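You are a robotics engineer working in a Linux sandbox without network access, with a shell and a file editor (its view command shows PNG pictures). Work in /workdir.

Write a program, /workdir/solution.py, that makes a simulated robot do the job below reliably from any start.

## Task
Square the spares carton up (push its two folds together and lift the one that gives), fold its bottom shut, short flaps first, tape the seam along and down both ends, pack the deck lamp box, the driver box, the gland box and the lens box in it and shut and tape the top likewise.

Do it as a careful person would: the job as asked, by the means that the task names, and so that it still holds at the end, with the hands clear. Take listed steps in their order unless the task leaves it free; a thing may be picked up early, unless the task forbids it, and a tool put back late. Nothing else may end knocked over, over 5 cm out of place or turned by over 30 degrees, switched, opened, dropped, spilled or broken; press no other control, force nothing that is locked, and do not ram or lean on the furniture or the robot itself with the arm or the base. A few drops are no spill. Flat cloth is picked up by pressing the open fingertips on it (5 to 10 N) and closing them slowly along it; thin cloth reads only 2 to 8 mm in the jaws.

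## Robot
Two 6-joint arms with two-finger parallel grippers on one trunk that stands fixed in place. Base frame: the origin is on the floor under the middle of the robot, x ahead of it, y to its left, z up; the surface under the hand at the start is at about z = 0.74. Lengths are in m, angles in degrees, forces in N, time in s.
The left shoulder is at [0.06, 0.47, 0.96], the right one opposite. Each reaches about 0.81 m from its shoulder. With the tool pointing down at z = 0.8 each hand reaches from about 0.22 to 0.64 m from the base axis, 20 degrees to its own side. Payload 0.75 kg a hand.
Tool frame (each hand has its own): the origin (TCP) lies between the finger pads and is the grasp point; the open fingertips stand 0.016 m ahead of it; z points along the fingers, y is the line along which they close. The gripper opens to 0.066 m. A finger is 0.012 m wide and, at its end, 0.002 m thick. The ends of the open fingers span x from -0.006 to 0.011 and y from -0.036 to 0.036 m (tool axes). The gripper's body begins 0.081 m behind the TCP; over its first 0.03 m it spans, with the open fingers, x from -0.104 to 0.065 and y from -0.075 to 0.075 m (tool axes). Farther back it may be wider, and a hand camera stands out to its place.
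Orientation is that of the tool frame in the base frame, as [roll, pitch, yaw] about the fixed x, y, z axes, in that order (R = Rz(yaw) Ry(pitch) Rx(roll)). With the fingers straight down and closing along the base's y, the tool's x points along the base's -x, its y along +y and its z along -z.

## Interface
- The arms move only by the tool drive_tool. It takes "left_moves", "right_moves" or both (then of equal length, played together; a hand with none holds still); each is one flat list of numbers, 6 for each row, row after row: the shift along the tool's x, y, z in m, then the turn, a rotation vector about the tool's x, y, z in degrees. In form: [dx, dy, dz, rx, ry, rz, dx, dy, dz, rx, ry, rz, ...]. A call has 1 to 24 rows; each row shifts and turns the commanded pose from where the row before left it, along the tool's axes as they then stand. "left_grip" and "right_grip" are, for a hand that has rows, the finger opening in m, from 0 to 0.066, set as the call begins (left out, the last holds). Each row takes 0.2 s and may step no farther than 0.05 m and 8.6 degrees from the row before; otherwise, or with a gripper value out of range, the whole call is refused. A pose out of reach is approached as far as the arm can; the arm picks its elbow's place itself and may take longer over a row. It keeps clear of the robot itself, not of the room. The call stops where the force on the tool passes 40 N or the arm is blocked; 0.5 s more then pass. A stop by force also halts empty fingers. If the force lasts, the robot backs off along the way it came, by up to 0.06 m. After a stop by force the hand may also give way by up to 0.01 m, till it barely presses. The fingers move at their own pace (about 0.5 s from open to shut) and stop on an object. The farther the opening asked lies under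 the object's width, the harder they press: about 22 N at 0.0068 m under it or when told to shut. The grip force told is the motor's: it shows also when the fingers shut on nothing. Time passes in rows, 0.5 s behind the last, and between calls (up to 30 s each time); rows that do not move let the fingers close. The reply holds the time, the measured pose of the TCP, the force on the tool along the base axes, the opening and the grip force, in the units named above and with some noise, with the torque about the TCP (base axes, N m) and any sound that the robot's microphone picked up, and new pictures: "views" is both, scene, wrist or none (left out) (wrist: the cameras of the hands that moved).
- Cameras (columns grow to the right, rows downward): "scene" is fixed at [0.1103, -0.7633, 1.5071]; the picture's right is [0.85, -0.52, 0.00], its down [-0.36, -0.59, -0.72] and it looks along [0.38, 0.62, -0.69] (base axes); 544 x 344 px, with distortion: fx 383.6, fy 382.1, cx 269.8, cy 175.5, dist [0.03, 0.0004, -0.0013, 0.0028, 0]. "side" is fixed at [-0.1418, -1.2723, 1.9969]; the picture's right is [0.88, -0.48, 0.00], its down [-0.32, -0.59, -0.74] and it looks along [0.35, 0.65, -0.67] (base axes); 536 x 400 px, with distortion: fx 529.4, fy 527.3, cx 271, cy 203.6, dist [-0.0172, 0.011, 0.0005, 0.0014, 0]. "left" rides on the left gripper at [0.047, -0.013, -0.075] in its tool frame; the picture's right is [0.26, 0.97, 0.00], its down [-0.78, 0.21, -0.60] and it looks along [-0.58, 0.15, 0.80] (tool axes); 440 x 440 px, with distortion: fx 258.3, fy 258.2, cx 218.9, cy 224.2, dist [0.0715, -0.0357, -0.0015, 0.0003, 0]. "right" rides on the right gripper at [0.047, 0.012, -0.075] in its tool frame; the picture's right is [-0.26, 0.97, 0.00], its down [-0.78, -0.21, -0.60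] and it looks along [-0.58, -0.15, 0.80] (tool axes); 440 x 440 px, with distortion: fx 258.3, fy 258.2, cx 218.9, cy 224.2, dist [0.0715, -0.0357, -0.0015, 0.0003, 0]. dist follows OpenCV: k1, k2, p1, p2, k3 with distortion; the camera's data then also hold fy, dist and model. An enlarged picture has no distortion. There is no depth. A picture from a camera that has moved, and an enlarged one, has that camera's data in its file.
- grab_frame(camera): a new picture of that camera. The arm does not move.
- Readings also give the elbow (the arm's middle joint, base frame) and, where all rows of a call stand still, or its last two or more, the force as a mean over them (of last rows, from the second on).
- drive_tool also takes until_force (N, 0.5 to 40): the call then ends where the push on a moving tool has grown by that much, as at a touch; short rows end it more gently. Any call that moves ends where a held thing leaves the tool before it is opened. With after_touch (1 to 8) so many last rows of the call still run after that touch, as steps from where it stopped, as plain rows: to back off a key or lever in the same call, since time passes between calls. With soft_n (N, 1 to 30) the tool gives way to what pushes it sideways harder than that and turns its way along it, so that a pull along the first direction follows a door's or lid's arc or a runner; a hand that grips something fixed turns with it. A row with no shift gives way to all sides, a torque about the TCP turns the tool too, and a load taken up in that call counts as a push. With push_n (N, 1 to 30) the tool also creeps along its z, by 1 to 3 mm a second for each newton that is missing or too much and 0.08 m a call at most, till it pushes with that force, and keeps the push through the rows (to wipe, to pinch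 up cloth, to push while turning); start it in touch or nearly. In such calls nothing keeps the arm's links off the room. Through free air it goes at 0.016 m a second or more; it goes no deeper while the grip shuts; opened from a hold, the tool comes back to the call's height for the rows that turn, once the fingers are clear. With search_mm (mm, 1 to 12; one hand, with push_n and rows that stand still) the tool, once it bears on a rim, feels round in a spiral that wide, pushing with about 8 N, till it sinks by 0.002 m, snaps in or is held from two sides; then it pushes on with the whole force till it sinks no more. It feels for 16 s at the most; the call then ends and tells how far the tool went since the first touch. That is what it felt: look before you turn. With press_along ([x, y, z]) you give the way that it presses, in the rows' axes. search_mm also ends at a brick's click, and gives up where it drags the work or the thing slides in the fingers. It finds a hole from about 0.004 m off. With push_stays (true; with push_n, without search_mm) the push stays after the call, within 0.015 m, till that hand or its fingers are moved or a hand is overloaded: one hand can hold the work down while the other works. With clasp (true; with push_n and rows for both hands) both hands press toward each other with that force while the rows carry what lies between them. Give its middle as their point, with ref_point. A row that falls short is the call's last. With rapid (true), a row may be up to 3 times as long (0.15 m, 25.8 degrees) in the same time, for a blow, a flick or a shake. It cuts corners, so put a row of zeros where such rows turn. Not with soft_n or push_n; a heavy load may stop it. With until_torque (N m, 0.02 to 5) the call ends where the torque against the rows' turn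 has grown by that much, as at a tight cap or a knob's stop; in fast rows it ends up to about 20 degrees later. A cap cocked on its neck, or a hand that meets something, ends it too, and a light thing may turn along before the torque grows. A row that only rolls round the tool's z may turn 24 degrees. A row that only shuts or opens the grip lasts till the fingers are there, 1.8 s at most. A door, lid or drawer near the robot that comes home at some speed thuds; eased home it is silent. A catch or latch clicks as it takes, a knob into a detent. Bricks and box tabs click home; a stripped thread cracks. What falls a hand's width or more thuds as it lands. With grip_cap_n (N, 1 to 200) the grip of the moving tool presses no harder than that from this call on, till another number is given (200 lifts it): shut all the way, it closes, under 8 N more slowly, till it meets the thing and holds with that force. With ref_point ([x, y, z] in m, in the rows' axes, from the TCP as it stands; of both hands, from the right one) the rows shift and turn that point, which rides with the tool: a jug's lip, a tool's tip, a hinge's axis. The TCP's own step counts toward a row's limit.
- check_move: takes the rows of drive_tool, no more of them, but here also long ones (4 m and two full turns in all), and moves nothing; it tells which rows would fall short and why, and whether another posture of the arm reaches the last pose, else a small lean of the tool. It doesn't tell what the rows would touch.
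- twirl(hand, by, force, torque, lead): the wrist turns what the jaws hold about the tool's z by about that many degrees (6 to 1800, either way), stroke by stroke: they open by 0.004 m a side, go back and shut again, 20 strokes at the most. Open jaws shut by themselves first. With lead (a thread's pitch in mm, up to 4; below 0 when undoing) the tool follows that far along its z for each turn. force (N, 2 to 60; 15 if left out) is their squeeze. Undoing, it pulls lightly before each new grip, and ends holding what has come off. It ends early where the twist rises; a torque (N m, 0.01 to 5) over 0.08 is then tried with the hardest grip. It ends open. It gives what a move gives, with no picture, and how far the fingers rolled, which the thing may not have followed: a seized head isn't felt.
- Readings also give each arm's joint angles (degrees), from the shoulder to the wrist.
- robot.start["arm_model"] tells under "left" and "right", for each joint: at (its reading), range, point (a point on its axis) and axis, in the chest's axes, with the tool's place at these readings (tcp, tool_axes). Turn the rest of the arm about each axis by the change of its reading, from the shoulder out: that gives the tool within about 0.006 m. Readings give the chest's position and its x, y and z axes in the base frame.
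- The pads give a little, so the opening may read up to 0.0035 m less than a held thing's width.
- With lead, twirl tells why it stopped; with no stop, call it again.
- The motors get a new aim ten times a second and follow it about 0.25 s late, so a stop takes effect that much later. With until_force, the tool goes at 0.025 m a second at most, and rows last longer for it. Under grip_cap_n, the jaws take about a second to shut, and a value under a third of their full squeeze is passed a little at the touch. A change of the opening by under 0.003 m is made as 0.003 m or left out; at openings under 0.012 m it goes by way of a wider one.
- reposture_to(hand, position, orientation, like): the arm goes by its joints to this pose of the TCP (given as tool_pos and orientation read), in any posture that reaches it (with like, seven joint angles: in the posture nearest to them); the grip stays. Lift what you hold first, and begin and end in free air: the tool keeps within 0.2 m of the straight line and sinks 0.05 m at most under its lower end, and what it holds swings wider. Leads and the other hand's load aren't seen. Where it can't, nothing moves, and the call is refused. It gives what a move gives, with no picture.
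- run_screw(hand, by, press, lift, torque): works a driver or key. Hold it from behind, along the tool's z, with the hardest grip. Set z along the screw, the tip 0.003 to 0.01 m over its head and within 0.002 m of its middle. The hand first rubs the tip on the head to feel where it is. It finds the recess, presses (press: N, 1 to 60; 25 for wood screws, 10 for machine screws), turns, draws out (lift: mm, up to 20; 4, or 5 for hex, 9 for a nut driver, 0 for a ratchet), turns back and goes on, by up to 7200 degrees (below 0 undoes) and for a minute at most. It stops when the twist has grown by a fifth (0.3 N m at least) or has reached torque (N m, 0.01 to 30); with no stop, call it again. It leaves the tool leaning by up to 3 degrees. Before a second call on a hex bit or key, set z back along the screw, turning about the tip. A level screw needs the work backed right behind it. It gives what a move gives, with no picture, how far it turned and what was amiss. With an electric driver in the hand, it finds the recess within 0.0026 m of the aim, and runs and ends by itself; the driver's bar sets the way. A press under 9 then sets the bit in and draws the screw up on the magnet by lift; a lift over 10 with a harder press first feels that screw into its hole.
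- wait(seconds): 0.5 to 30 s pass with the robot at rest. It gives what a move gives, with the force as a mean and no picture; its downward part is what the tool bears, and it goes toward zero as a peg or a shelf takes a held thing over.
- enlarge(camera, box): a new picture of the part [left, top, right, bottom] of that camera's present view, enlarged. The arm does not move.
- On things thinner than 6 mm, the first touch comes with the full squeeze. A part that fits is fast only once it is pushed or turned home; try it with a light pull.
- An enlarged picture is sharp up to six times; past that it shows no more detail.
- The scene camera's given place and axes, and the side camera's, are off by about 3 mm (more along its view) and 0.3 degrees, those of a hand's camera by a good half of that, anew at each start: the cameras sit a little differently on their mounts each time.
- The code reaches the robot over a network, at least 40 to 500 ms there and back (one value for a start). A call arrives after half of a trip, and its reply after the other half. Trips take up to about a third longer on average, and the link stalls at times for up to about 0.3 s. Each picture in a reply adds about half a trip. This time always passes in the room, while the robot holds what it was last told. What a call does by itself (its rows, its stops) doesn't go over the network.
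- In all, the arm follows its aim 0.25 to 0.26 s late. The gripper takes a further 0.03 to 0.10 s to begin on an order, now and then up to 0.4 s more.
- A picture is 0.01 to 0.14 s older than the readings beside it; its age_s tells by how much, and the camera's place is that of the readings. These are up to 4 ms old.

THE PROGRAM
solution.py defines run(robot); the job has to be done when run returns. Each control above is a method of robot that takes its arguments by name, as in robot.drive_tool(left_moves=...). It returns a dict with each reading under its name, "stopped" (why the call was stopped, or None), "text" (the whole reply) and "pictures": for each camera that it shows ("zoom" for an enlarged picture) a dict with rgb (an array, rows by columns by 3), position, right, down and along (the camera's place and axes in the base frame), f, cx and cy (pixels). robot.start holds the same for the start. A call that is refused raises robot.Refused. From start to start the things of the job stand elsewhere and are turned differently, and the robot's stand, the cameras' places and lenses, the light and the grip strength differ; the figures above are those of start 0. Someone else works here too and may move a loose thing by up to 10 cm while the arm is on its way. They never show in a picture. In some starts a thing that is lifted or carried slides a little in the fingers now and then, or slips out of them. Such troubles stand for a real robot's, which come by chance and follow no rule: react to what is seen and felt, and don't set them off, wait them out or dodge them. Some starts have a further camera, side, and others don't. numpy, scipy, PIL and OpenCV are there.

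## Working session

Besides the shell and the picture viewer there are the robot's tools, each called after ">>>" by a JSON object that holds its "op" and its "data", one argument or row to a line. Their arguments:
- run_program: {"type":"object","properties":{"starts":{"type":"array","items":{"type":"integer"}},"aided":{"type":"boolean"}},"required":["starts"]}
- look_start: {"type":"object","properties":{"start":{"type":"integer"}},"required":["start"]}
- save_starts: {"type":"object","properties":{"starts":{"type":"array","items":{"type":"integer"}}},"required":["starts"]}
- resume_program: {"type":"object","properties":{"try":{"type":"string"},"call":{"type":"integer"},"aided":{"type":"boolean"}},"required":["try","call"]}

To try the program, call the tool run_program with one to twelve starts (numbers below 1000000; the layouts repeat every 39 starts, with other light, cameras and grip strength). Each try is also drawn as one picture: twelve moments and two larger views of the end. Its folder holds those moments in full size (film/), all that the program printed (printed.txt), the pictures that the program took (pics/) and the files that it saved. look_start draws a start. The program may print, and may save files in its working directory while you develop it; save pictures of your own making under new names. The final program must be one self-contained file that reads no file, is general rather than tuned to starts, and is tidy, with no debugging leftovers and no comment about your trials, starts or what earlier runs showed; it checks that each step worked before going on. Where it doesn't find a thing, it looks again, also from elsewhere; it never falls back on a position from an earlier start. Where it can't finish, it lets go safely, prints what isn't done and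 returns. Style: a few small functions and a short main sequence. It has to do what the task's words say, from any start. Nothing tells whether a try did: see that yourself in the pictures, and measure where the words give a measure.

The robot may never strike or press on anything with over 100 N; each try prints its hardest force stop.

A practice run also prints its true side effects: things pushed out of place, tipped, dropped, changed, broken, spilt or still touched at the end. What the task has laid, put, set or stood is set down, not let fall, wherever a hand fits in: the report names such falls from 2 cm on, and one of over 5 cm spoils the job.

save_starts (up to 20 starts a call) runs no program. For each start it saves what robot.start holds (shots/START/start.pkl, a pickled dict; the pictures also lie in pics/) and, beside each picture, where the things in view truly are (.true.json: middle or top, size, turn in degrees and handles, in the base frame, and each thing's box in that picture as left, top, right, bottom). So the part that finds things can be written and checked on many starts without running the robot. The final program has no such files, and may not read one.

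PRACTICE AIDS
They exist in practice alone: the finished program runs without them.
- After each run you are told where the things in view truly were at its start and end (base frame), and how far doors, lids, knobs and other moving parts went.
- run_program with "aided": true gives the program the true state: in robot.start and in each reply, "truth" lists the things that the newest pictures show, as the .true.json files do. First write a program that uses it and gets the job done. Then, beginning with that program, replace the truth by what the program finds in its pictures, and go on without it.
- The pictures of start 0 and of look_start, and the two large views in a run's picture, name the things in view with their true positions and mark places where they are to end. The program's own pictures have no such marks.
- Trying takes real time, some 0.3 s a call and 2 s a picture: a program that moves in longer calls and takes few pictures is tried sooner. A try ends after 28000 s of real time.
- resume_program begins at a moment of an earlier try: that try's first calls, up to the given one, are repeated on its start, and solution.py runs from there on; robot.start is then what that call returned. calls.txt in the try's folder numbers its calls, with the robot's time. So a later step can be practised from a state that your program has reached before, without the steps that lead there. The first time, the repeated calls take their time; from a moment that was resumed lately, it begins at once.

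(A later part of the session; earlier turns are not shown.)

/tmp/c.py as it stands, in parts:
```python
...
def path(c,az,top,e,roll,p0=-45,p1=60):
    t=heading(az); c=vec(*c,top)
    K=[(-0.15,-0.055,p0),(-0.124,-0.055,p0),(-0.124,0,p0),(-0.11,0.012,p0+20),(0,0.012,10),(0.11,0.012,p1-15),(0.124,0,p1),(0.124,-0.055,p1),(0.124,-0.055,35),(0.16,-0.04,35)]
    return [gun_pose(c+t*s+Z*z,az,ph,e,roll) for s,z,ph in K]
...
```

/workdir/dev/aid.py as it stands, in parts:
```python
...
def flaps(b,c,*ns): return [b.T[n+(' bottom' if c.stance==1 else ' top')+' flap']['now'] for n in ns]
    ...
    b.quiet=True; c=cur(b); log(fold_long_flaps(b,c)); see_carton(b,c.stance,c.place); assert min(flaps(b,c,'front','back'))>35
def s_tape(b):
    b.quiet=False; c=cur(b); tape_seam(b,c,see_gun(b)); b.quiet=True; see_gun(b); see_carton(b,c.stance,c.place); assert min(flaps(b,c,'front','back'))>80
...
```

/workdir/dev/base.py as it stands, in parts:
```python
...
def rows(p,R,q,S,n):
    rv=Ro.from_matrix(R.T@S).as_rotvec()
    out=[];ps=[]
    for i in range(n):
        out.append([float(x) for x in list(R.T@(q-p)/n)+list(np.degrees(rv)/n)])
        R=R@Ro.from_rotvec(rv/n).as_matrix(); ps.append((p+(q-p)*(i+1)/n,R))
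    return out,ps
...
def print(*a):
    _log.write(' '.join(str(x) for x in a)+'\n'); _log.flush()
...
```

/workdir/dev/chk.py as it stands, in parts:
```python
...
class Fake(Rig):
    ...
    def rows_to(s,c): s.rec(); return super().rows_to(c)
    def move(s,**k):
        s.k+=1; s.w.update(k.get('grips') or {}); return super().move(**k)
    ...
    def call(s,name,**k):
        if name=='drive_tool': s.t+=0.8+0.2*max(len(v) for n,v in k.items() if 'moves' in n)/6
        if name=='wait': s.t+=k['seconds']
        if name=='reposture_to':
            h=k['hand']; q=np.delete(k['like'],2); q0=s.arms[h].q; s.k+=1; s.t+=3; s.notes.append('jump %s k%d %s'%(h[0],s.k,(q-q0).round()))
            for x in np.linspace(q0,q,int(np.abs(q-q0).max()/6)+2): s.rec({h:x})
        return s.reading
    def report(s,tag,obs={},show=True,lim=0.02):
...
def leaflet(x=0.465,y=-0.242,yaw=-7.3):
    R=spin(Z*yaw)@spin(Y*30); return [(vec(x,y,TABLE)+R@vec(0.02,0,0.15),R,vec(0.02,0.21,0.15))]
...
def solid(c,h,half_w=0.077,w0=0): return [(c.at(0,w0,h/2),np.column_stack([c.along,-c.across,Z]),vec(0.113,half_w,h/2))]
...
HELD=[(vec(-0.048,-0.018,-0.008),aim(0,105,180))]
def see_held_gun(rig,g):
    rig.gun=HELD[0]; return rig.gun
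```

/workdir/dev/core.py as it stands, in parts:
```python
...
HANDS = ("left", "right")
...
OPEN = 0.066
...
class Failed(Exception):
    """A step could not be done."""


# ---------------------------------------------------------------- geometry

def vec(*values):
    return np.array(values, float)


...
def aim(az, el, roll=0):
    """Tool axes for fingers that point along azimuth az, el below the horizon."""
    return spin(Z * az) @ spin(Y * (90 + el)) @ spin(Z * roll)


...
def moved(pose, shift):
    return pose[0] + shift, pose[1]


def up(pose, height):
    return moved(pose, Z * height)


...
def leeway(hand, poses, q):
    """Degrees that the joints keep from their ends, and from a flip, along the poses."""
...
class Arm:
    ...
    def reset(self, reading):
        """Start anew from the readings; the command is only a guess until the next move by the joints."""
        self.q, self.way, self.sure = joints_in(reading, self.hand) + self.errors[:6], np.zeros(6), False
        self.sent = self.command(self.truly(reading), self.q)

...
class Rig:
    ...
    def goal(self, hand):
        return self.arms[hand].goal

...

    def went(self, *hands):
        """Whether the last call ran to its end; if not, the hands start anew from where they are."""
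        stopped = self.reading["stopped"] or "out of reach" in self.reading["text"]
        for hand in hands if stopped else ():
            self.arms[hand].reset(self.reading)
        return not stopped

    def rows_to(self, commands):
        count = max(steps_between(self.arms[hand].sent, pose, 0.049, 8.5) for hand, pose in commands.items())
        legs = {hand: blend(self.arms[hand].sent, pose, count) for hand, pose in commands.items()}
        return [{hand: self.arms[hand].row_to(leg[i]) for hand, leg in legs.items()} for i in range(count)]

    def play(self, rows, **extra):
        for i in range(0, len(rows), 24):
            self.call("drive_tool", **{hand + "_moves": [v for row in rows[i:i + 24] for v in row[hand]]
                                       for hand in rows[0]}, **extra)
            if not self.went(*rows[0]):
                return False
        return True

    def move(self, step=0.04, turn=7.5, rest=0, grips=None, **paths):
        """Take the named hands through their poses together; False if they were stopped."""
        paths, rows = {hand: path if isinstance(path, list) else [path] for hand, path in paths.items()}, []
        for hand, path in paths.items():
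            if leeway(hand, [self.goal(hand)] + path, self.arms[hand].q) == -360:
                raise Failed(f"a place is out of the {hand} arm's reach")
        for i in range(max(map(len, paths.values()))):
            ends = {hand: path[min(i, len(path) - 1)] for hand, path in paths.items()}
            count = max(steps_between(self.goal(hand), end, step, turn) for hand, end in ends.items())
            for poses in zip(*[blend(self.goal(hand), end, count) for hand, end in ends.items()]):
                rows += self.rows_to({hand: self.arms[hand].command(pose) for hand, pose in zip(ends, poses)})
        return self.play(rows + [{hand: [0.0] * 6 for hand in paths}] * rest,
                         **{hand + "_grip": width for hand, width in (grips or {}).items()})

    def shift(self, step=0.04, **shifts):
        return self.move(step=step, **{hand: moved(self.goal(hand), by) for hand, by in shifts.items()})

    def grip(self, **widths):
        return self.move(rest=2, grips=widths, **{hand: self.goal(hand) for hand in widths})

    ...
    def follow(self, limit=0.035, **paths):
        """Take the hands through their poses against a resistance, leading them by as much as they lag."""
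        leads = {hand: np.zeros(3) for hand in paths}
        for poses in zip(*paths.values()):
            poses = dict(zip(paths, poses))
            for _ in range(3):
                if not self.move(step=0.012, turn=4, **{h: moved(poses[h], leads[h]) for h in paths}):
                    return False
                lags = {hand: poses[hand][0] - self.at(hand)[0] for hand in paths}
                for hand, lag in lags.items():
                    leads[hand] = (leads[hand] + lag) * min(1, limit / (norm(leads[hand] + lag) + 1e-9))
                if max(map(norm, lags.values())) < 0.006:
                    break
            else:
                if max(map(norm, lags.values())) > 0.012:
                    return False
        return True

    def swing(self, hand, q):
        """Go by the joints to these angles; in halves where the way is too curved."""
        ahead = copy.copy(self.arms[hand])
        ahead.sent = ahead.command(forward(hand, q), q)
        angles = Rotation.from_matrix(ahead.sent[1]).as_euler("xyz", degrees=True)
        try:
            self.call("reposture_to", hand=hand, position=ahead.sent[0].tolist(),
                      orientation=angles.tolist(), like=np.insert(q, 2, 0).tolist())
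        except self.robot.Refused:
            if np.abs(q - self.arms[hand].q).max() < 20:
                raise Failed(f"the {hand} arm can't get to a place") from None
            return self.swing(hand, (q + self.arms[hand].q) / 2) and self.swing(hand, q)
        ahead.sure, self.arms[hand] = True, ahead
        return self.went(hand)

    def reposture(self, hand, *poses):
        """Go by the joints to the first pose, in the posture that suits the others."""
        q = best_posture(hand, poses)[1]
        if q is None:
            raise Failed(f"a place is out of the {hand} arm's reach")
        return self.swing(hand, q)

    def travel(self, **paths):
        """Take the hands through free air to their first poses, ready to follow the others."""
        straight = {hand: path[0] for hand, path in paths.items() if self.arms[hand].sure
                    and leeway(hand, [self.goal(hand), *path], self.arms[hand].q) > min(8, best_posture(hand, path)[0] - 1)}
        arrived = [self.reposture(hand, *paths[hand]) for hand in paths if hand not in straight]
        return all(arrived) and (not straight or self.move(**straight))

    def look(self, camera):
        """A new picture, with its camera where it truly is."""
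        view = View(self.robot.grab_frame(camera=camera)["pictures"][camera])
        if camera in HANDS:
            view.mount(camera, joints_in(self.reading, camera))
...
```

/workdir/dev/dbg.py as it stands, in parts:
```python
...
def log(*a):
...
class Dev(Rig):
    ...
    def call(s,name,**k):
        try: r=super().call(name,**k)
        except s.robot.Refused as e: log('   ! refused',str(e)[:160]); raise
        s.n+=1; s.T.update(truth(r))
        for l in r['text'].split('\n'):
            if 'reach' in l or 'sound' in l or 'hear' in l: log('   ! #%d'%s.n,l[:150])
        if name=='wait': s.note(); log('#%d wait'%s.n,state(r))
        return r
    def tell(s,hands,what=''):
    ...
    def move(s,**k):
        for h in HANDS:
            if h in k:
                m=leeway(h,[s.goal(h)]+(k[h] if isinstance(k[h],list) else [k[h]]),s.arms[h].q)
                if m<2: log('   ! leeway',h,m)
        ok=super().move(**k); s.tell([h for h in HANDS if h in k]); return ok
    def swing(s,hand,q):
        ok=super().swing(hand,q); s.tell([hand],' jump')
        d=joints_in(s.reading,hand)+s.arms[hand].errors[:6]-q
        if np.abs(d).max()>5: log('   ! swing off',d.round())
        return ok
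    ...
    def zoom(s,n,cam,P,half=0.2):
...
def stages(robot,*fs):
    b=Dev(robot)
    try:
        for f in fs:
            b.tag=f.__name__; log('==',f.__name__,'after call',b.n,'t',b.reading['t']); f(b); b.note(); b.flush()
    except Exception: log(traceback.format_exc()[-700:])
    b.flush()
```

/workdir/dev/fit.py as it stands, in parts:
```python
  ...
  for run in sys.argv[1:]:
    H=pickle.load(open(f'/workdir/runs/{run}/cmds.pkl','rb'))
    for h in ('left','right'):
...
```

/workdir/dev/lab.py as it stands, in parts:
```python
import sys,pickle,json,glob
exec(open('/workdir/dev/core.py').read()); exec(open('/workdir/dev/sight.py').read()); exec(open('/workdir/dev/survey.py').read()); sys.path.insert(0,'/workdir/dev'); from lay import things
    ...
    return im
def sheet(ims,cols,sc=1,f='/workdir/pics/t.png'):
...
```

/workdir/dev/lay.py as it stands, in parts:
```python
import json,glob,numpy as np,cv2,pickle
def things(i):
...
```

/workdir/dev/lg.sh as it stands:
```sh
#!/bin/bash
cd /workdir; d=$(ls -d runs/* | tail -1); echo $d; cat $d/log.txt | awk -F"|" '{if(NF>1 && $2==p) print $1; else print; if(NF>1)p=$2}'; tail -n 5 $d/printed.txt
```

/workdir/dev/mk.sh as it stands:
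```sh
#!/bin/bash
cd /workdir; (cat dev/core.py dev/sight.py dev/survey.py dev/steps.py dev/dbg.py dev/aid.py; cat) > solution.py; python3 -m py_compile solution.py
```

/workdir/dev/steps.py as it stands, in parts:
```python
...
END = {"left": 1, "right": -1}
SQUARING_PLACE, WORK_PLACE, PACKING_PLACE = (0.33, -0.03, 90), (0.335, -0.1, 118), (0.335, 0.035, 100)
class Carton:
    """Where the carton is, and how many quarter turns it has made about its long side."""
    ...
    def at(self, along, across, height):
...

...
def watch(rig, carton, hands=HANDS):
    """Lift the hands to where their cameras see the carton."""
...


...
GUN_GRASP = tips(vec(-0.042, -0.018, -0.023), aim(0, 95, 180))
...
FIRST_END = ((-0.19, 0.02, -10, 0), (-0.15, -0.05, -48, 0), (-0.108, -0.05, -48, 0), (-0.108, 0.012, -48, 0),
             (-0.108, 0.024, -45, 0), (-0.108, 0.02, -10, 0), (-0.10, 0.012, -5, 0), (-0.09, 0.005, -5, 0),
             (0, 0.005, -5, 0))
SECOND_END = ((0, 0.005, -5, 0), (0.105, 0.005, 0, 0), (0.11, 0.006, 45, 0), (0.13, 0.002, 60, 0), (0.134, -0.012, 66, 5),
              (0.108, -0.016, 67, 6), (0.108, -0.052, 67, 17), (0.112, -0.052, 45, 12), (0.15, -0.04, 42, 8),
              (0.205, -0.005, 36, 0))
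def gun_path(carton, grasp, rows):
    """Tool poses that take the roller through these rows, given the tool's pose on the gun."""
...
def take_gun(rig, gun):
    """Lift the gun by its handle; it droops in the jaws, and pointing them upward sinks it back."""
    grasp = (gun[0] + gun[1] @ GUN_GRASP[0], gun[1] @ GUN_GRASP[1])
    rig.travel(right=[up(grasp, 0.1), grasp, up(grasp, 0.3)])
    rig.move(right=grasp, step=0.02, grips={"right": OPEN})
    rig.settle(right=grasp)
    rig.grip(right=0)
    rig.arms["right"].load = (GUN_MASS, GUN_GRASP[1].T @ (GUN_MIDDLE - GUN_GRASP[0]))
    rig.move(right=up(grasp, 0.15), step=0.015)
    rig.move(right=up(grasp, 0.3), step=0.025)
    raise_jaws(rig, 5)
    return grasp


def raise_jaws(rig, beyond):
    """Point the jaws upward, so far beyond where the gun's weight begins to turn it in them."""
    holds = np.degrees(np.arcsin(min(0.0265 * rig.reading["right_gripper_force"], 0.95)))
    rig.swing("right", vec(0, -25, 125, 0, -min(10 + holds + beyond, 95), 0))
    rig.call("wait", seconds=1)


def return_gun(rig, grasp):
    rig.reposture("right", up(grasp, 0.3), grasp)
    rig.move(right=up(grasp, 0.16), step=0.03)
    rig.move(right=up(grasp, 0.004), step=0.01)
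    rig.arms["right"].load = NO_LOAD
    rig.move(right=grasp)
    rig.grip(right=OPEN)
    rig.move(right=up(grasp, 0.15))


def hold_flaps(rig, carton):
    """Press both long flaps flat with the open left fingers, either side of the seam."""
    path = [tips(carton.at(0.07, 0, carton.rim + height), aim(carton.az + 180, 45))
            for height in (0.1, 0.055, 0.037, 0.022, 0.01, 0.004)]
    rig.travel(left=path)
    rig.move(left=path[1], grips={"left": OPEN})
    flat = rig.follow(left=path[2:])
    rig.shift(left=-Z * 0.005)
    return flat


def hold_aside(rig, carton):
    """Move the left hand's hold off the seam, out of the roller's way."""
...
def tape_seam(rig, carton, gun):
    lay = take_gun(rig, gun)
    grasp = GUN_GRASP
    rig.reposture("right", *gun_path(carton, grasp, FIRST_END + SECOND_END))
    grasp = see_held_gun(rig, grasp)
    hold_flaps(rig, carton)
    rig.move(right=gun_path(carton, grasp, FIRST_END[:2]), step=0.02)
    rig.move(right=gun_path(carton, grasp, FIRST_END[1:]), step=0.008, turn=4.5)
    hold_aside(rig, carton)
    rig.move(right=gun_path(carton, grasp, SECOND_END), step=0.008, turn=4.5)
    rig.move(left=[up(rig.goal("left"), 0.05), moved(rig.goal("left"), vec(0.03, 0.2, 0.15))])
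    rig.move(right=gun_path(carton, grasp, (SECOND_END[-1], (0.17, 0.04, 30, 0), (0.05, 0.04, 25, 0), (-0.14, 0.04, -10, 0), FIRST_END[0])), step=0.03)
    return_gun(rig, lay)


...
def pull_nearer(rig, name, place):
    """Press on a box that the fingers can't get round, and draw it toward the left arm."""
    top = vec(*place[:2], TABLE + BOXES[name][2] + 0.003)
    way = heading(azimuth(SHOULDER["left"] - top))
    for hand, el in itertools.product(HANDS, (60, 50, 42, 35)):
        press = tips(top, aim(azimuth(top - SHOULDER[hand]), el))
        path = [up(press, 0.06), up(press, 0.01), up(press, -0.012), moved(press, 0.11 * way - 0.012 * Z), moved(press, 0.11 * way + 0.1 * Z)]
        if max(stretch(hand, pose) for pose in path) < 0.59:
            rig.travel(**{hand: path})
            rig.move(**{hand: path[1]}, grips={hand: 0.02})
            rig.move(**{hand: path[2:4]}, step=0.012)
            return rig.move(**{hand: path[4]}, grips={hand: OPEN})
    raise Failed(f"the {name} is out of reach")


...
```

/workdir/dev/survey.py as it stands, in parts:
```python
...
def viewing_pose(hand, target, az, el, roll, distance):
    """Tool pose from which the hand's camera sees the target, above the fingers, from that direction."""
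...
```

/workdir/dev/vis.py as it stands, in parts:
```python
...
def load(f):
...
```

>>> {"op": "resume_program", "data": {
  "try": "057_start24",
  "call": 102,
  "aided": true
}}

```text
start 24: the program ran to its end; ended at 357 s after 111 calls; force stops 0; side effects: none; picture: runs/064_start24/film.png
truly, at the start (base frame, m): spares carton middle [0.458, -0.149, 0.742], turned -87.0 degrees; deck lamp box middle [0.38, 0.061, 0.761], turned -162.0 degrees; spares carton inside top [0.413, -0.152, 0.818], turned -87.0 degrees; driver box middle [0.463, 0.025, 0.755], turned -79.0 degrees; gland box middle [0.562, 0.067, 0.756], turned -96.0 degrees; lens box middle [0.618, 0.202, 0.753], turned 140.0 degrees; spares carton back bottom flap middle [0.377, -0.304, 0.751], turned to 0.0 degrees (shut 90.0, open 0.0); spares carton front bottom flap middle [0.369, -0.154, 0.742], turned to 0.0 degrees (shut 90.0, open 0.0); spares carton left bottom flap middle [0.371, -0.119, 0.748], turned to 0.0 degrees (shut 90.0, open 0.0); spares carton right bottom flap middle [0.383, -0.339, 0.744], turned to -0.0 degrees (shut 90.0, open 0.0); spares carton back wall middle [0.466, -0.299, 0.751], turned to 178.0 degrees (shut 90.0, open 0.0); spares carton left wall middle [0.456, -0.114, 0.748], turned to 2.0 degrees (shut 90.0, open 0.0); spares carton right wall middle [0.468, -0.334, 0.744], turned to 2.0 degrees (shut 90.0, open 0.0); spares carton back top flap middle [0.554, -0.294, 0.751], turned to 0.0 degrees (shut 90.0, open 0.0); spares carton front top flap middle [0.546, -0.144, 0.742], turned to 0.0 degrees (shut 90.0, open 0.0); spares carton left top flap middle [0.54, -0.109, 0.748], turned to 0.0 degrees (shut 90.0, open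 0.0)
truly, at the end (base frame, m): deck lamp box middle [0.436, 0.282, 0.761], turned -180.0 degrees; driver box middle [0.516, 0.285, 0.755], turned -89.0 degrees; gland box middle [0.357, 0.28, 0.756], turned -180.0 degrees; lens box middle [0.276, 0.28, 0.753], turned 90.0 degrees
truly, parts that move: spares carton back bottom flap turns from 90 (shut) to 0 (open) degrees: 0 at the start, 0 to 90.3 on the way, 90.1 at the end; spares carton front bottom flap turns from 90 (shut) to 0 (open) degrees: 0 at the start, 0 to 90.3 on the way, 90.1 at the end; spares carton left bottom flap turns from 90 (shut) to 0 (open) degrees: 0 at the start, -9.9 to 141.9 on the way, 89.8 at the end; spares carton right bottom flap turns from 90 (shut) to 0 (open) degrees: -0 at the start, -11.2 to 142.1 on the way, 89.8 at the end; spares carton back wall turns from 90 (shut) to 0 (open) degrees: 178 at the start, 45 to 178 on the way, 90.2 at the end; spares carton left wall turns from 90 (shut) to 0 (open) degrees: 2 at the start, 2 to 135 on the way, 89.8 at the end; spares carton right wall turns from 90 (shut) to 0 (open) degrees: 2 at the start, 2 to 135 on the way, 89.8 at the end; spares carton back top flap turns from 90 (shut) to 0 (open) degrees: 0 at the start, -0.3 to 20 on the way, 19.4 at the end
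```

```bash
cd /workdir; dev/lg.sh
```

```text
runs/064_start24
resumed 0.0058 ../057_start24/hist.pkl call 102
== s_tumble after call 102 t 160.9
#103 jump R[334,-237,953] e[1,1,1] F[1,1,2]  | rw 87 c[0.337,-0.019,0.742] y-91 t0
#104 L[340,193,954] e[0,-1,1] F[-3,0,2]  
#105 L[339,113,833] e[0,0,-1] F[-3,2,3] w0 R[332,-159,832] e[-2,-1,0] F[-2,-2,4]  
#106 L[345,106,833] e[6,7,-1] F[-5,24,8] w0 R[339,-152,830] e[5,-9,-2] F[-7,-26,11]  | rw 88 c[0.344,-0.019,0.742] y-90 t0
#108 L[357,80,892] e[9,9,-3] F[-3,17,3] w0 R[353,-179,893] e[4,-7,-1] F[-5,-15,2]  | rw 90 c[0.261,-0.047,0.888] y-91 t90
#109 L[349,110,868] e[1,-1,-2] F[3,-3,-4] w0 R[350,-208,871] e[0,2,1] F[4,1,-4]  | rw 89 c[0.258,-0.049,0.866] y-90 t90
#110 L[350,165,987] e[2,0,-3] F[2,-2,-2] w0 R[348,-263,988] e[-2,3,-1] F[-1,0,-3]  
   carton 1 off [-1,1] 0.3 | rw 89 c[0.258,-0.049,0.866] y-90 t90 0.866 0.866
== s_slide after call 115 t 188.2
   carton 1 off [-3,3] 0.3 | rw 89 c[0.263,-0.133,0.866] y-62 t90 0.866 0.866
== s_short after call 125 t 201.9
#129 wait | lbf 142 rbf 142 rw 89 c[0.263,-0.133,0.866] y-62 t90
   carton 1 off [-2,-1] -0.3 | lbf 84 rbf 84 rw 89 c[0.262,-0.133,0.866] y-62 t90 0.866 0.866
== s_long after call 135 t 221.8
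#150 wait | bbf 86 btf 4 fbf 78 lbf 89 rbf 89 rw 90 c[0.266,-0.131,0.866] y-62 t90
True
   carton 1 off [2,3] 0.6 | bbf 48 fbf 43 lbf 87 rbf 87 rw 90 c[0.265,-0.132,0.866] y-62 t90 0.866 0.866
== s_tape after call 156 t 248.7
#157 R[270,-569,1003] e[0,-1,2] F[-4,2,-2] w0  | bbf 48 fbf 43 lbf 87 lw 90 rbf 87 c[0.265,-0.132,0.866] y-62 t90
   gun [0.504, -0.61, 0.769] 33.0 0
#160 R[480,-647,861] e[0,0,-1] F[-5,2,0] w0  
#161 R[483,-649,763] e[3,-1,1] F[2,0,2]  
#162 R[480,-648,763] e[3,-2,2] F[6,-3,-2]  
#163 R[479,-648,764] e[2,-2,2] F[0,0,-1] w22  
#164 R[480,-645,912] e[0,2,0] F[0,0,-8] w22  
#165 R[481,-646,1061] e[2,1,-1] F[-8,3,-7] w22  
   ! refused it found no way there; nothing moved
#166 jump R[585,-568,1171] e[1,3,-2] F[8,-2,-1] w22  
   ! refused it found no way there; nothing moved
#167 jump R[546,-514,1265] e[2,0,-2] F[6,1,-2] w22  
#168 jump R[432,-470,1337] e[2,0,-2] F[6,0,-2] w22  
#168 jump R[432,-470,1337] e[2,0,-2] F[6,0,-2] w22  
#168 jump R[432,-470,1337] e[2,0,-2] F[6,0,-2] w22  
#169 wait 
#170 jump R[461,-315,1112] e[1,0,0] F[1,1,-3] w22  | bbf 48 fbf 43 lbf 87 rbf 87 rw 90 c[0.265,-0.132,0.866] y-62 t90
   grip at [-47,-16,-10] el 79 side 0 roll -0 w 22.0 23.0
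#174 L[293,-27,1028] e[-1,-3,0] F[0,0,2] w0  
#175 L[292,-25,985] e[-2,-1,1] F[1,-1,1]  
#176 L[293,-26,971] e[-1,-2,6] F[-1,0,4]  | bbf 53 fbf 49 lbf 87 rbf 87 rw 90 c[0.264,-0.132,0.866] y-62 t90
#177 L[294,-25,967] e[-1,-3,8] F[0,-1,5]  | bbf 56 fbf 53 lbf 87 rbf 88 rw 90 c[0.264,-0.132,0.866] y-62 t90
#178 L[296,-24,955] e[1,-2,12] F[0,-2,8]  | bbf 66 fbf 66 lbf 88 lw 90 rbf 88 c[0.264,-0.132,0.866] y-62 t90
#179 L[293,-28,944] e[1,-6,18] F[-1,0,11]  | bbf 80 fbf 77 lbf 89 lw 90 rbf 89 c[0.264,-0.132,0.866] y-62 t90
#180 L[294,-25,940] e[1,-8,19] F[-1,-1,12]  | bbf 84 fbf 83 lbf 89 lw 90 rbf 89 c[0.263,-0.132,0.867] y-62 t90
#181 L[295,-23,935] e[2,-7,22] F[1,-1,14]  | bbf 90 fbf 89 lbf 90 lw 90 rbf 90 c[0.263,-0.131,0.867] y-62 t90
#182 L[296,-25,935] e[3,-8,27] F[0,-1,15]  | bbf 90 fbf 90 lbf 90 lw 90 rbf 90 c[0.264,-0.132,0.866] y-62 t90
#183 R[490,-364,970] e[-1,1,-1] F[1,0,-2] w22  
   ! #185 heard: rip, rip
   ! #186 heard: rip
#186 R[365,-136,1113] e[0,-1,4] F[-1,-5,-1] w22  
#187 L[371,-23,950] e[0,0,2] F[-5,5,0] w0  | bbf 90 fbf 90 lbf 90 rbf 90 rw 90 c[0.264,-0.132,0.866] y-62 t90
#188 L[371,-31,936] e[0,-8,26] F[2,-2,16] w0  | bbf 90 fbf 90 lbf 90 rbf 90 rw 90 c[0.264,-0.133,0.866] y-62 t90
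   ! #189 heard: rip, rip
   ! #192 heard: snap
#192 R[203,162,1084] e[-1,-1,-2] F[1,-11,-6] w23  
#193 L[400,173,1062] e[-1,-4,2] F[5,-3,1] w0  
   ! leeway right -18.968556622822604
#194 R[215,150,1021] e[0,0,0] F[0,-6,-5] w23 stopped in row 6 (right hand): the arm was blocked; the commanded pose is n | bbf 90 fbf 90 lbf 90 lw 90 rbf 90 c[0.264,-0.133,0.866] y-62 t90
   ! refused it found no way there; nothing moved
   ! refused it found no way there; nothing moved
#195 jump R[411,168,1052] e[0,0,0] F[5,-2,-4] w22 stopped (right hand): the arm was blocked; the commanded pose is now the me | bbf 90 fbf 90 lbf 90 rbf 90 rw 90 c[0.264,-0.133,0.866] y-62 t90
   ! swing off [ 5.  6. -0.  6. -4. -9.]
#195 jump R[411,168,1052] e[0,0,0] F[5,-2,-4] w22 stopped (right hand): the arm was blocked; the commanded pose is now the me 
   ! swing off [ 33.  12.  -1.  32. -47. -71.]
#195 jump R[411,168,1052] e[0,0,0] F[5,-2,-4] w22 stopped (right hand): the arm was blocked; the commanded pose is now the me 
   ! swing off [  90.   24.   -4.   84. -133. -195.]
   ! leeway right -9.172769597213687
#196 R[405,122,927] e[0,0,0] F[-2,-6,2] w22 stopped in row 4 (right hand): the arm was blocked; the commanded pose is n | bbf 90 fbf 90 lbf 90 rbf 90 rw 90 c[0.265,-0.14,0.866] y-62 t90
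   ! leeway right -10.045806145042661
#199 R[468,-521,807] e[0,0,0] F[1,-1,8] w22 stopped in row 21 (right hand): the arm was blocked (hand on something outs | bbf 90 btf 16 fbf 90 ftf -16 lbf 90 lw 90 rbf 90 c[0.314,-0.637,0.868] y-131 t90
   ! leeway right -10.078592916715706
   ! #200 right hand out of reach, approached as far as the arm can: row 2 (row 2: joint 4 at its end (1 is at the shoulder); short by 0.028 m and 7.0 degrees)
#200 R[470,-534,806] e[0,0,0] F[-10,14,33] w22  | bbf 90 btf 20 fbf 90 ftf -20 lbf 90 ltf -3 lw 90 rbf 90 c[0.315,-0.648,0.862] y-131 t90
#201 R[474,-544,807] e[4,-10,2] F[-10,9,22]  | bbf 90 btf 20 fbf 90 ftf -20 lbf 90 ltf -5 lw 90 rbf 90 rtf 2 c[0.318,-0.661,0.862] y-130 t90
   ! leeway right -9.204109809860483
   ! #202 right hand out of reach, approached as far as the arm can: row 1 (row 1: joint 4 at its end (1 is at the shoulder); short by 0.014 m and 3.0 degrees)
#202 R[473,-558,811] e[0,0,0] F[0,5,10]  | bbf 90 btf 19 fbf 90 ftf -20 lbf 90 lw 90 rbf 90 c[0.324,-0.688,0.863] y-127 t90
   ! #203 heard: thud, thud
   gun [0.505, -0.523, 0.769] 2.0 0
   carton 1 off [87,-328] -200.0 |  0.863 0.866
flush()
                                                                                ~^^^
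  File "solution.py", line 1103, in s_tape
    b.quiet=False; c=cur(b); tape_seam(b,c,see_gun(b)); b.quiet=True; see_gun(b); see_carton(b,c.stance,c.place); assert min(flaps(b,c,'front','back'))>80
                                                                                  ~~~~~~~~~~^^^^^^^^^^^^^^^^^^^^
  File "solution.py", line 1050, in see_carton
    assert abs(b.T['left wall']['centre'][2]-TABLE-MIDDLE_HEIGHT[stance])<0.012 and norm(c.place[:2]-place[:2])<0.05
           ^^^^^^^^^^^^^^^^^^^^^^^^^^^^^^^^^^^^^^^^^^^^^^^^^^^^^^^^^^^^^^^^^^^^^^^^^^^^^^^^^^^^^^^^^^^^^^^^^^^^^^^^^
AssertionError
```

```bash
cd /workdir; python3 - <<'E'
s=open('dev/core.py').read()
old=s[s.index("    def went(self"):s.index("    def rows_to(self")]
new='''    def check(self, *hands):
        """Fail if the last call didn't run to its end; the hands then start anew from where they are."""
        if self.reading["stopped"] or "out of reach" in self.reading["text"]:
            for hand in hands:
                self.arms[hand].reset(self.reading)
            raise Stopped(f"a move was cut short ({self.reading['stopped'] or 'out of reach'})")

'''
s=s.replace(old,new)
s=s.replace('''    """A step could not be done."""
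''','''    """A step could not be done."""


class Stopped(Failed):
    """A move ended early."""
''')
s=s.replace('''            if not self.went(*rows[0]):
                return False
        return True
''','''            self.check(*rows[0])
''')
s=s.replace('"""Take the named hands through their poses together; False if they were stopped."""','"""Take the named hands through their poses together."""')
s=s.replace('''        return self.play(rows + [{hand: [0.0] * 6 for hand in paths}] * rest,
                         **{hand''','''        self.play(rows + [{hand: [0.0] * 6 for hand in paths}] * rest,
                  **{hand''')
s=s.replace("return self.move(step=step, **{hand: moved","self.move(step=step, **{hand: moved").replace("return self.move(rest=2,","self.move(rest=2,")
s=s.replace('''                if not self.move(step=0.012, turn=4, **{h: moved(poses[h], leads[h]) for h in paths}):
                    return False
''','''                self.move(step=0.012, turn=4, **{hand: moved(poses[hand], leads[hand]) for hand in paths})
''')
s=s.replace('''            return self.swing(hand, (q + self.arms[hand].q) / 2) and self.swing(hand, q)
        ahead.sure, self.arms[hand] = True, ahead
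        return self.went(hand)
''','''            self.swing(hand, (q + self.arms[hand].q) / 2)
            return self.swing(hand, q)
        ahead.sure, self.arms[hand] = True, ahead
        self.check(hand)
''')
s=s.replace("        return self.swing(hand, q)\n\n    def travel","        self.swing(hand, q)\n\n    def travel")
s=s.replace('''        arrived = [self.reposture(hand, *paths[hand]) for hand in paths if hand not in straight]
        return all(arrived) and (not straight or self.move(**straight))
''','''        for hand in paths:
            if hand not in straight:
                self.reposture(hand, *paths[hand])
        if straight:
            self.move(**straight)
''')
open('dev/core.py','w').write(s)
s=open('dev/dbg.py').read()
s=s.replace("        ok=super().move(**k); s.tell([h for h in HANDS if h in k]); return ok","        try: super().move(**k)\n        finally: s.tell([h for h in HANDS if h in k])")
s=s.replace("        ok=super().swing(hand,q); s.tell([hand],' jump')","        try: super().swing(hand,q)\n        finally:\n            if s.hist[-1]['n']!=s.n: s.tell([hand],' jump')").replace("        return ok\n","")
s=s.replace("log('   ! refused',str(e)[:160]); raise","'no way' in str(e) or log('   ! refused',str(e)[:160]); raise")
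s=s.replace("log(traceback.format_exc()[-700:])","log(*[l.strip()[:110] for l in traceback.format_exc().split('\\n') if l[:4]!='    '][2:])")
open('dev/dbg.py','w').write(s)
s=open('dev/steps.py').read()
old=s[s.index("    raise_jaws(rig, 5)"):s.index("def return_gun")]
new='''    return grasp


def carrying(azimuth, pitch=10):
    """Joint angles that hold the right hand high, its jaws pointing upward by the pitch."""
    return vec(azimuth, -25, 125, 0, -10 - pitch, 0)


def right_the_gun(rig, carton):
    """Point the jaws upward till the drooping gun has sunk square to them; gives their pose on it."""
    pitch = 60
    for _ in range(3):
        rig.swing("right", carrying(0, pitch))
        rig.call("wait", seconds=1.5)
        rig.reposture("right", *gun_path(carton, GUN_GRASP, FIRST_END + SECOND_END))
        grasp = see_held_gun(rig, GUN_GRASP)
        droop = np.degrees(np.arcsin(grasp[1][0, 2]))
        if droop < 4:
            return grasp
        pitch = min(pitch + droop + 5, 88)
    raise Failed("the tape gun sits askew in the hand")


'''
s=s.replace(old,new)
old=s[s.index("    grasp = GUN_GRASP\n"):s.index("    hold_flaps(rig, carton)\n    rig.move(right=gun_path")]
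s=s.replace(old,"    grasp = right_the_gun(rig, carton)\n")
old=s[s.index('    rig.move(left=[up(rig.goal("left"), 0.05), moved'):s.index("    return_gun(rig, lay)")]
s=s.replace(old,'''    rig.shift(right=Z * 0.06)
    rig.swing("right", carrying(rig.arms["right"].q[0] - 10))
    rig.swing("right", carrying(0))
    rig.shift(left=Z * 0.1)
''')
s=s.replace('"""Lift the gun by its handle; it droops in the jaws, and pointing them upward sinks it back."""\n    ','')
s=s.replace("return rig.move(**{hand: path[4]}, grips={hand: OPEN})","rig.move(**{hand: path[4]}, grips={hand: OPEN})\n            return")
open('dev/steps.py','w').write(s)
E
cat > /tmp/c5.py <<'E'
exec(open('/workdir/dev/chk.py').read())
b=Fake()
for st in (1,3):
  for el in (87,95,104):
    B=Carton(st,*WORK_PLACE); HELD[0]=(vec(-0.047,-0.018,-0.009),aim(0,el,180)); b.gun=GUN_GRASP
    grasp=right_the_gun(b,B); b.arms['right'].load=(0.43,np.zeros(3)); hold_flaps(b,B); b.move(right=gun_path(B,grasp,FIRST_END)); hold_aside(b,B); 
    print(leeway('right',gun_path(B,grasp,SECOND_END),b.arms['right'].q).round(),end=' ')
    b.move(right=gun_path(B,grasp,SECOND_END)); b.S=[]; b.k=0; print(b.arms['right'].q.round(),end=' ')
    rig=b
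    rig.shift(right=Z * 0.06)
    rig.swing("right", carrying(rig.arms["right"].q[0] - 10))
    rig.swing("right", carrying(0))
    rig.shift(left=Z * 0.1)
    b.notes=[]; b.report('%d el%d'%(st,el),dict(c=solid(B,B.rim+0.002),leaf=leaflet()),lim=0.04)
E
python3 /tmp/c5.py
```

```text
21.0 [  93.   43.   57.   89.  -67. -117.] 1 el87     t43 l joint 24@1; l reach 18@4; Ltip-c -20@1; Lhand-c 12@1; r joint 28@1; r reach 22@1; arms 32@2
25.0 [  93.   40.   65.   78.  -64. -107.] 1 el95     t43 l joint 24@1; l reach 18@4; Ltip-c -20@1; Lhand-c 12@1; r joint 31@1
25.0 [ 91.  39.  72.  64. -63. -96.] 1 el104    t43 l joint 24@1; l reach 18@4; Ltip-c -20@1; Lhand-c 12@1; r joint 33@1
15.0 [  93.   47.   62.   84.  -68. -106.] 3 el87     t43 l joint 18@1; l reach 38@4; Ltip-c -20@1; Lhand-c 12@1; r joint 25@1; arms 37@2
19.0 [ 93.  46.  69.  73. -67. -96.] 3 el95     t44 l joint 18@1; l reach 38@4; Ltip-c -20@1; Lhand-c 12@1; r joint 27@1
21.0 [ 91.  46.  75.  60. -67. -86.] 3 el104    t44 l joint 18@1; l reach 38@4; Ltip-c -20@1; Lhand-c 12@1; r joint 27@1
```

```bash
cd /workdir; python3 - <<'E'
a=open('dev/aid.py').read()
a=a.replace("assert min(flaps(b,c,'front','back'))>80","assert min(flaps(b,c,'front','back'))>80; show_tape(b,c)")
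a=a.replace("def s_tape(b):","""def show_tape(b,c):
    for h in HANDS:
        p=c.at(END[h]*0.1,0,c.rim-0.02); b.travel(**{h:[viewing_pose(h,p,c.az+(180 if h=='left' else 0)+(0 if h=='left' else -25),35,0,0.3)]}); b.zoom('tape%d%s'%(c.stance,h[0]),h,p,0.12); b.look(h)
    watch(b,c)
def s_tape(b):""")
open('dev/aid.py','w').write(a)
E
echo "def run(robot): stages(robot,*ALL[8:])" | dev/mk.sh
```

```text
(no output)
```

>>> {"op": "resume_program", "data": {
  "try": "064_start24",
  "call": 156,
  "aided": true
}}

```text
start 24: the program ran to its end; ended at 353 s after 59 calls; force stops 0; side effects: none; picture: runs/065_start24/film.png
truly, at the start (base frame, m): spares carton middle [0.458, -0.149, 0.742], turned -87.0 degrees; deck lamp box middle [0.38, 0.061, 0.761], turned -162.0 degrees; spares carton inside top [0.413, -0.152, 0.818], turned -87.0 degrees; driver box middle [0.463, 0.025, 0.755], turned -79.0 degrees; gland box middle [0.562, 0.067, 0.756], turned -96.0 degrees; lens box middle [0.618, 0.202, 0.753], turned 140.0 degrees; spares carton back bottom flap middle [0.377, -0.304, 0.751], turned to 0.0 degrees (shut 90.0, open 0.0); spares carton front bottom flap middle [0.369, -0.154, 0.742], turned to 0.0 degrees (shut 90.0, open 0.0); spares carton left bottom flap middle [0.371, -0.119, 0.748], turned to 0.0 degrees (shut 90.0, open 0.0); spares carton right bottom flap middle [0.383, -0.339, 0.744], turned to -0.0 degrees (shut 90.0, open 0.0); spares carton back wall middle [0.466, -0.299, 0.751], turned to 178.0 degrees (shut 90.0, open 0.0); spares carton left wall middle [0.456, -0.114, 0.748], turned to 2.0 degrees (shut 90.0, open 0.0); spares carton right wall middle [0.468, -0.334, 0.744], turned to 2.0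 degrees (shut 90.0, open 0.0); spares carton back top flap middle [0.554, -0.294, 0.751], turned to 0.0 degrees (shut 90.0, open 0.0); spares carton front top flap middle [0.546, -0.144, 0.742], turned to 0.0 degrees (shut 90.0, open 0.0); spares carton left top flap middle [0.54, -0.109, 0.748], turned to 0.0 degrees (shut 90.0, open 0.0)
truly, at the end (base frame, m): spares carton middle [0.264, -0.133, 0.866], turned -62.0 degrees; deck lamp box middle [0.436, 0.282, 0.761], turned -180.0 degrees; spares carton inside top [0.331, -0.096, 0.911], turned -62.0 degrees; driver box middle [0.516, 0.285, 0.755], turned -89.0 degrees; gland box middle [0.357, 0.28, 0.756], turned -180.0 degrees; lens box middle [0.276, 0.28, 0.753], turned 90.0 degrees; spares carton left bottom flap middle [0.296, -0.031, 0.914], turned to 89.0 degrees (shut 90.0, open 0.0); spares carton front bottom flap middle [0.297, -0.115, 0.925], turned to 78.5 degrees (shut 90.0, open 0.0); spares carton right bottom flap middle [0.367, -0.161, 0.914], turned to 89.0 degrees (shut 90.0, open 0.0); spares carton back bottom flap middle [0.366, -0.078, 0.925], turned to 78.6 degrees (shut 90.0, open 0.0); spares carton right wall middle [0.385, -0.194, 0.866], turned to 89.8 degrees (shut 90.0, open 0.0); spares carton left top flap middle [0.278, 0.002, 0.782], turned to -0.0 degrees (shut 90.0, open 0.0); spares carton back wall middle [0.399, -0.06, 0.866], turned to 90.2 degrees (shut 90.0, open 0.0); spares carton front top flap middle [0.264, -0.132, 0.778], turned to 0.5 degrees (shut 90.0, open 0.0); spares carton right top flap middle [0.385, -0.195, 0.782], turned to -0.0 degrees (shut 90.0, open 0.0); spares carton back top flap middle [0.398, -0.06, 0.778], turned to 1.3 degrees (shut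 90.0, open 0.0)
truly, parts that move: spares carton back bottom flap turns from 90 (shut) to 0 (open) degrees: 0 at the start, 0 to 90.3 on the way, 78.6 at the end; spares carton front bottom flap turns from 90 (shut) to 0 (open) degrees: 0 at the start, 0 to 90.3 on the way, 78.5 at the end; spares carton left bottom flap turns from 90 (shut) to 0 (open) degrees: 0 at the start, -9.9 to 141.9 on the way, 89 at the end; spares carton right bottom flap turns from 90 (shut) to 0 (open) degrees: -0 at the start, -11.2 to 142.1 on the way, 89 at the end; spares carton back wall turns from 90 (shut) to 0 (open) degrees: 178 at the start, 90 to 178 on the way, 90.2 at the end; spares carton left wall turns from 90 (shut) to 0 (open) degrees: 2 at the start, 2 to 90 on the way, 89.8 at the end; spares carton right wall turns from 90 (shut) to 0 (open) degrees: 2 at the start, 2 to 90 on the way, 89.8 at the end; spares carton back top flap turns from 90 (shut) to 0 (open) degrees: 0 at the start, 0 to 4.4 on the way, 1.3 at the end
```

```bash
cd /workdir; dev/lg.sh | cut -c1-170
```

```text
runs/065_start24
resumed 0.0041 ../064_start24/hist.pkl call 156
== s_tape after call 156 t 248.9
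#157 R[270,-568,1003] e[0,-1,1] F[-4,1,-2] w0  | bbf 48 fbf 43 lbf 87 lw 90 rbf 87 c[0.265,-0.132,0.866] y-62 t90
   gun [0.504, -0.61, 0.769] 33.0 0
#160 R[481,-647,861] e[1,0,-1] F[-6,3,0] w0  
#161 R[483,-649,763] e[3,-2,1] F[2,-1,2]  
#162 R[481,-648,762] e[4,-3,1] F[6,-1,-3]  
#163 R[480,-648,764] e[3,-2,2] F[7,-2,0] w22  
#164 R[480,-646,912] e[0,1,0] F[0,0,-8] w22  
#165 R[481,-647,1061] e[1,0,-1] F[-7,3,-8] w22  
#166 jump R[597,-569,1200] e[2,3,-2] F[8,0,-2] w22  
#167 jump R[534,-513,1310] e[2,-1,-2] F[7,-1,-2] w22  
#168 jump R[384,-470,1377] e[2,0,-1] F[5,1,-3] w22  
#169 wait 
#170 jump R[460,-315,1113] e[0,-1,0] F[1,0,-2] w22  | bbf 48 fbf 43 lbf 87 rbf 87 rw 90 c[0.265,-0.132,0.866] y-62 t90
   grip at [-46,-16,-7] el 98 side -0 roll 0 w 22.0 23.1
#174 L[293,-26,1029] e[-1,-2,0] F[0,0,2] w0  
#175 L[292,-24,985] e[-2,0,2] F[1,0,2]  
#176 L[292,-27,972] e[-1,-2,7] F[-1,0,5]  | bbf 53 fbf 48 lbf 87 rbf 87 rw 90 c[0.264,-0.132,0.866] y-62 t90
#177 L[294,-24,967] e[-1,-3,8] F[0,-2,6]  | bbf 56 fbf 54 lbf 87 rbf 88 rw 90 c[0.264,-0.132,0.866] y-62 t90
#178 L[296,-23,955] e[1,-2,13] F[0,-1,8]  | bbf 66 fbf 66 lbf 88 rbf 88 rw 90 c[0.264,-0.132,0.866] y-62 t90
#179 L[293,-28,944] e[0,-7,18] F[1,0,12]  | bbf 80 fbf 77 lbf 89 rbf 89 rw 90 c[0.264,-0.132,0.866] y-62 t90
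#180 L[294,-25,939] e[1,-8,19] F[0,-3,11]  | bbf 84 fbf 84 lbf 89 rbf 89 rw 90 c[0.263,-0.131,0.867] y-62 t90
#181 L[295,-23,935] e[2,-7,22] F[0,-1,13]  | bbf 90 fbf 89 lbf 90 rbf 90 rw 90 c[0.263,-0.131,0.867] y-62 t90
#182 L[295,-25,935] e[2,-8,27] F[0,-1,15]  | bbf 90 fbf 90 lbf 90 rbf 90 rw 90 c[0.264,-0.132,0.867] y-62 t90
#183 R[487,-368,968] e[-1,-2,-1] F[-3,1,-2] w22  | bbf 90 fbf 90 lbf 90 rbf 90 rw 90 c[0.264,-0.132,0.866] y-62 t90
   ! #185 heard: rip
#186 R[362,-136,1110] e[0,-1,2] F[-2,-4,-2] w22  
#187 L[371,-24,951] e[1,0,2] F[-5,6,0] w0  
#188 L[371,-32,936] e[0,-8,26] F[4,-3,18] w0  
   ! #189 heard: snap
#192 R[202,161,1082] e[1,0,-4] F[1,-8,-5] w23  | bbf 90 fbf 79 lbf 90 rbf 90 rw 90 c[0.264,-0.132,0.866] y-62 t90
#193 R[201,159,1147] e[0,-2,1] F[0,-1,-7] w23  
#194 jump R[114,-53,1237] e[1,1,-3] F[0,5,-1] w22  
#195 jump R[478,-469,1239] e[-1,1,-1] F[4,1,-3] w22  
#196 L[367,-27,1014] e[-3,-3,3] F[1,0,-2] w0  | bbf 79 fbf 78 lbf 89 rbf 89 rw 90 c[0.264,-0.133,0.866] y-62 t90
#197 jump R[539,-515,1182] e[1,-1,-1] F[-5,1,-7] w22  
#198 jump R[554,-567,1124] e[1,-1,-2] F[-6,1,-8] w22  
#199 jump R[479,-649,1060] e[0,-2,-2] F[-7,3,-8] w22  
#200 R[482,-650,922] e[2,-3,0] F[2,0,-2] w22  
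#201 R[480,-650,766] e[0,-2,0] F[1,0,0] w22  
#202 R[480,-650,764] e[0,-2,2] F[-2,-1,8] w22  
#203 R[478,-649,758] e[-2,-2,-4] F[-2,1,2]  
#204 R[479,-648,911] e[0,-1,-1] F[-1,1,-2]  
   gun [0.508, -0.61, 0.769] 32.0 0
   carton 1 off [-1,0] -0.2 | bbf 79 fbf 78 rbf 89 rw 90 c[0.264,-0.133,0.866] y-62 t90 0.866 0.866
File "solution.py", line 1126, in s_tape AssertionError 
```

```bash
cd /workdir; cat > dev/looks.py <<'E'
import sys,pickle,glob,cv2,numpy as np
exec(open('/workdir/dev/lab.py').read().replace("import sys,pickle,json,glob","import json"))
d=sys.argv[1]; d=sorted(glob.glob('/workdir/runs/*'))[-1] if d=='-' else '/workdir/runs/'+d
fs=sorted(glob.glob(d+'/look*.pkl'))
if len(sys.argv)==2: print([(f[-7:-4],pickle.load(open(f,'rb'))['cam'][0]) for f in fs]); sys.exit()
sheet([pickle.load(open(d+'/look%03d.pkl'%int(n),'rb'))['pic']['rgb'][:,:,::-1].copy() for n in sys.argv[4:]],int(sys.argv[2]),float(sys.argv[3]))
E
python3 dev/looks.py -; ls runs/065_start24; grep -c . runs/056_start10/log.txt; grep -B1 -A1 heard runs/05[3-6]_start10/log.txt | cut -c1-200 | tail -40
```

```text
[('158', 'r'), ('159', 's'), ('171', 'l'), ('172', 'r'), ('173', 's'), ('206', 'r'), ('207', 's'), ('209', 'l'), ('210', 'r'), ('211', 's')]
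calls.txt
film
film.png
hist.pkl
log.txt
look158.pkl
look159.pkl
look171.pkl
look172.pkl
look173.pkl
look206.pkl
look207.pkl
look209.pkl
look210.pkl
look211.pkl
pics
printed.txt
solution.py
31
runs/054_start10/log.txt-go 185 -0.108 0 -50      roller s -125 side 1 z -11 phi -47 | read s -122 z -7 phi -48 w 22.0 F [-5,-9] T 0.61
runs/054_start10/log.txt:   ! heard: rip
runs/054_start10/log.txt-go 186 -0.108 0.012 -50      roller s -115 side 2 z 9 phi -48 | read s -112 z 14 phi -50 w 22.0 F [-2,-5] T -0.03
--
runs/054_start10/log.txt-go 190 -0.09 0.006 30      roller s -102 side 4 z 12 phi 32 | read s -94 z 13 phi 31 w 21.7 F [-4,-1] T 0.18
runs/054_start10/log.txt:   ! heard: rip
runs/054_start10/log.txt-go 191 -0.06 0.006 30      roller s -73 side 3 z 11 phi 32 | read s -66 z 13 phi 31 w 21.7 F [-3,0] T 0.17
runs/054_start10/log.txt-== cut_test after call 193 t 380.6
runs/054_start10/log.txt:   ! heard: rip
runs/054_start10/log.txt-go 194 -0.03 0.006 30      roller s -44 side 3 z 13 phi 32 | read s -35 z 12 phi 31 w 21.7 F [-4,0] T 0.14
--
runs/055_start10/log.txt-go 212 0.01 0.08 30      roller s 5 side 2 z 80 phi 30 | read s 13 z 81 phi 30 w 21.7 F [1,-6] T -0.16
runs/055_start10/log.txt:   ! heard: snap
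runs/055_start10/log.txt-go 213 0.01 0.1 30      roller s 4 side 2 z 98 phi 30 | read s 12 z 99 phi 30 w 21.7 F [0,-8] T -0.21
--
runs/056_start10/log.txt-go 194 -0.06 0.006 30      roller s -72 side 4 z 12 phi 32 | read s -65 z 13 phi 31 w 21.7 F [-4,-1] T 0.15
runs/056_start10/log.txt:   ! heard: rip
runs/056_start10/log.txt-go 195 -0.06 0.005 -5      roller s -62 side -1 z 11 phi -6 | read s -58 z 14 phi -6 w 21.7 F [2,0] T -0.25
runs/056_start10/log.txt:   ! heard: rip
runs/056_start10/log.txt-go 196 -0.03 0.005 -5      roller s -36 side 2 z 11 phi -6 | read s -30 z 13 phi -6 w 21.7 F [-3,1] T -0.20
runs/056_start10/log.txt:   ! heard: rip
runs/056_start10/log.txt-go 197 0 0.005 -5      roller s -3 side 5 z 12 phi -6 | read s 0 z 13 phi -6 w 21.7 F [-3,1] T -0.20
--
runs/056_start10/log.txt-#199 L[433,11,935] e[2,-5,25] F[3,-1,15] w0  | bbf 90 fbf 90 lbf 92 rbf 92 rw 88 c[0.336,-0.099,0.866] y-57 t90
runs/056_start10/log.txt:   ! heard: rip
runs/056_start10/log.txt-go 200 0.035 0.005 -5      roller s 31 side 2 z 11 phi -6 | read s 36 z 12 phi -6 w 21.7 F [-3,2] T -0.22
runs/056_start10/log.txt:   ! heard: rip
runs/056_start10/log.txt-go 201 0.07 0.005 -5      roller s 66 side 2 z 11 phi -6 | read s 71 z 12 phi -6 w 21.7 F [-3,0] T -0.18
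runs/056_start10/log.txt:   ! heard: rip
runs/056_start10/log.txt-go 202 0.105 0.005 0      roller s 101 side 6 z 11 phi -1 | read s 105 z 11 phi -0 w 21.7 F [-5,-1] T -0.15
--
runs/056_start10/log.txt-go 205 0.134 -0.012 70      roller s 127 side 0 z -15 phi 69 | read s 134 z -18 phi 69 w 21.7 F [-10,-4] T -0.35
runs/056_start10/log.txt:   ! heard: rip
runs/056_start10/log.txt-go 206 0.108 -0.016 72      roller s 126 side -4 z -27 phi 66 | read s 126 z -20 phi 70 w 22.5 F [15,-6] T -0.76
runs/056_start10/log.txt:   ! heard: rip
runs/056_start10/log.txt-go 207 0.108 -0.035 72      roller s 126 side -6 z -51 phi 66 | read s 125 z -43 phi 70 w 22.5 F [4,-2] T -0.83
--
runs/056_start10/log.txt-go 210 0.15 -0.05 45      roller s 162 side -1 z -58 phi 41 | read s 156 z -54 phi 45 w 22.5 F [-8,-4] T -0.22
runs/056_start10/log.txt:   ! heard: snap
runs/056_start10/log.txt-go 212 0.2 0 45      roller s 213 side -1 z -9 phi 40 | read s 207 z -5 phi 45 w 22.5 F [-8,-4] T -0.21
```

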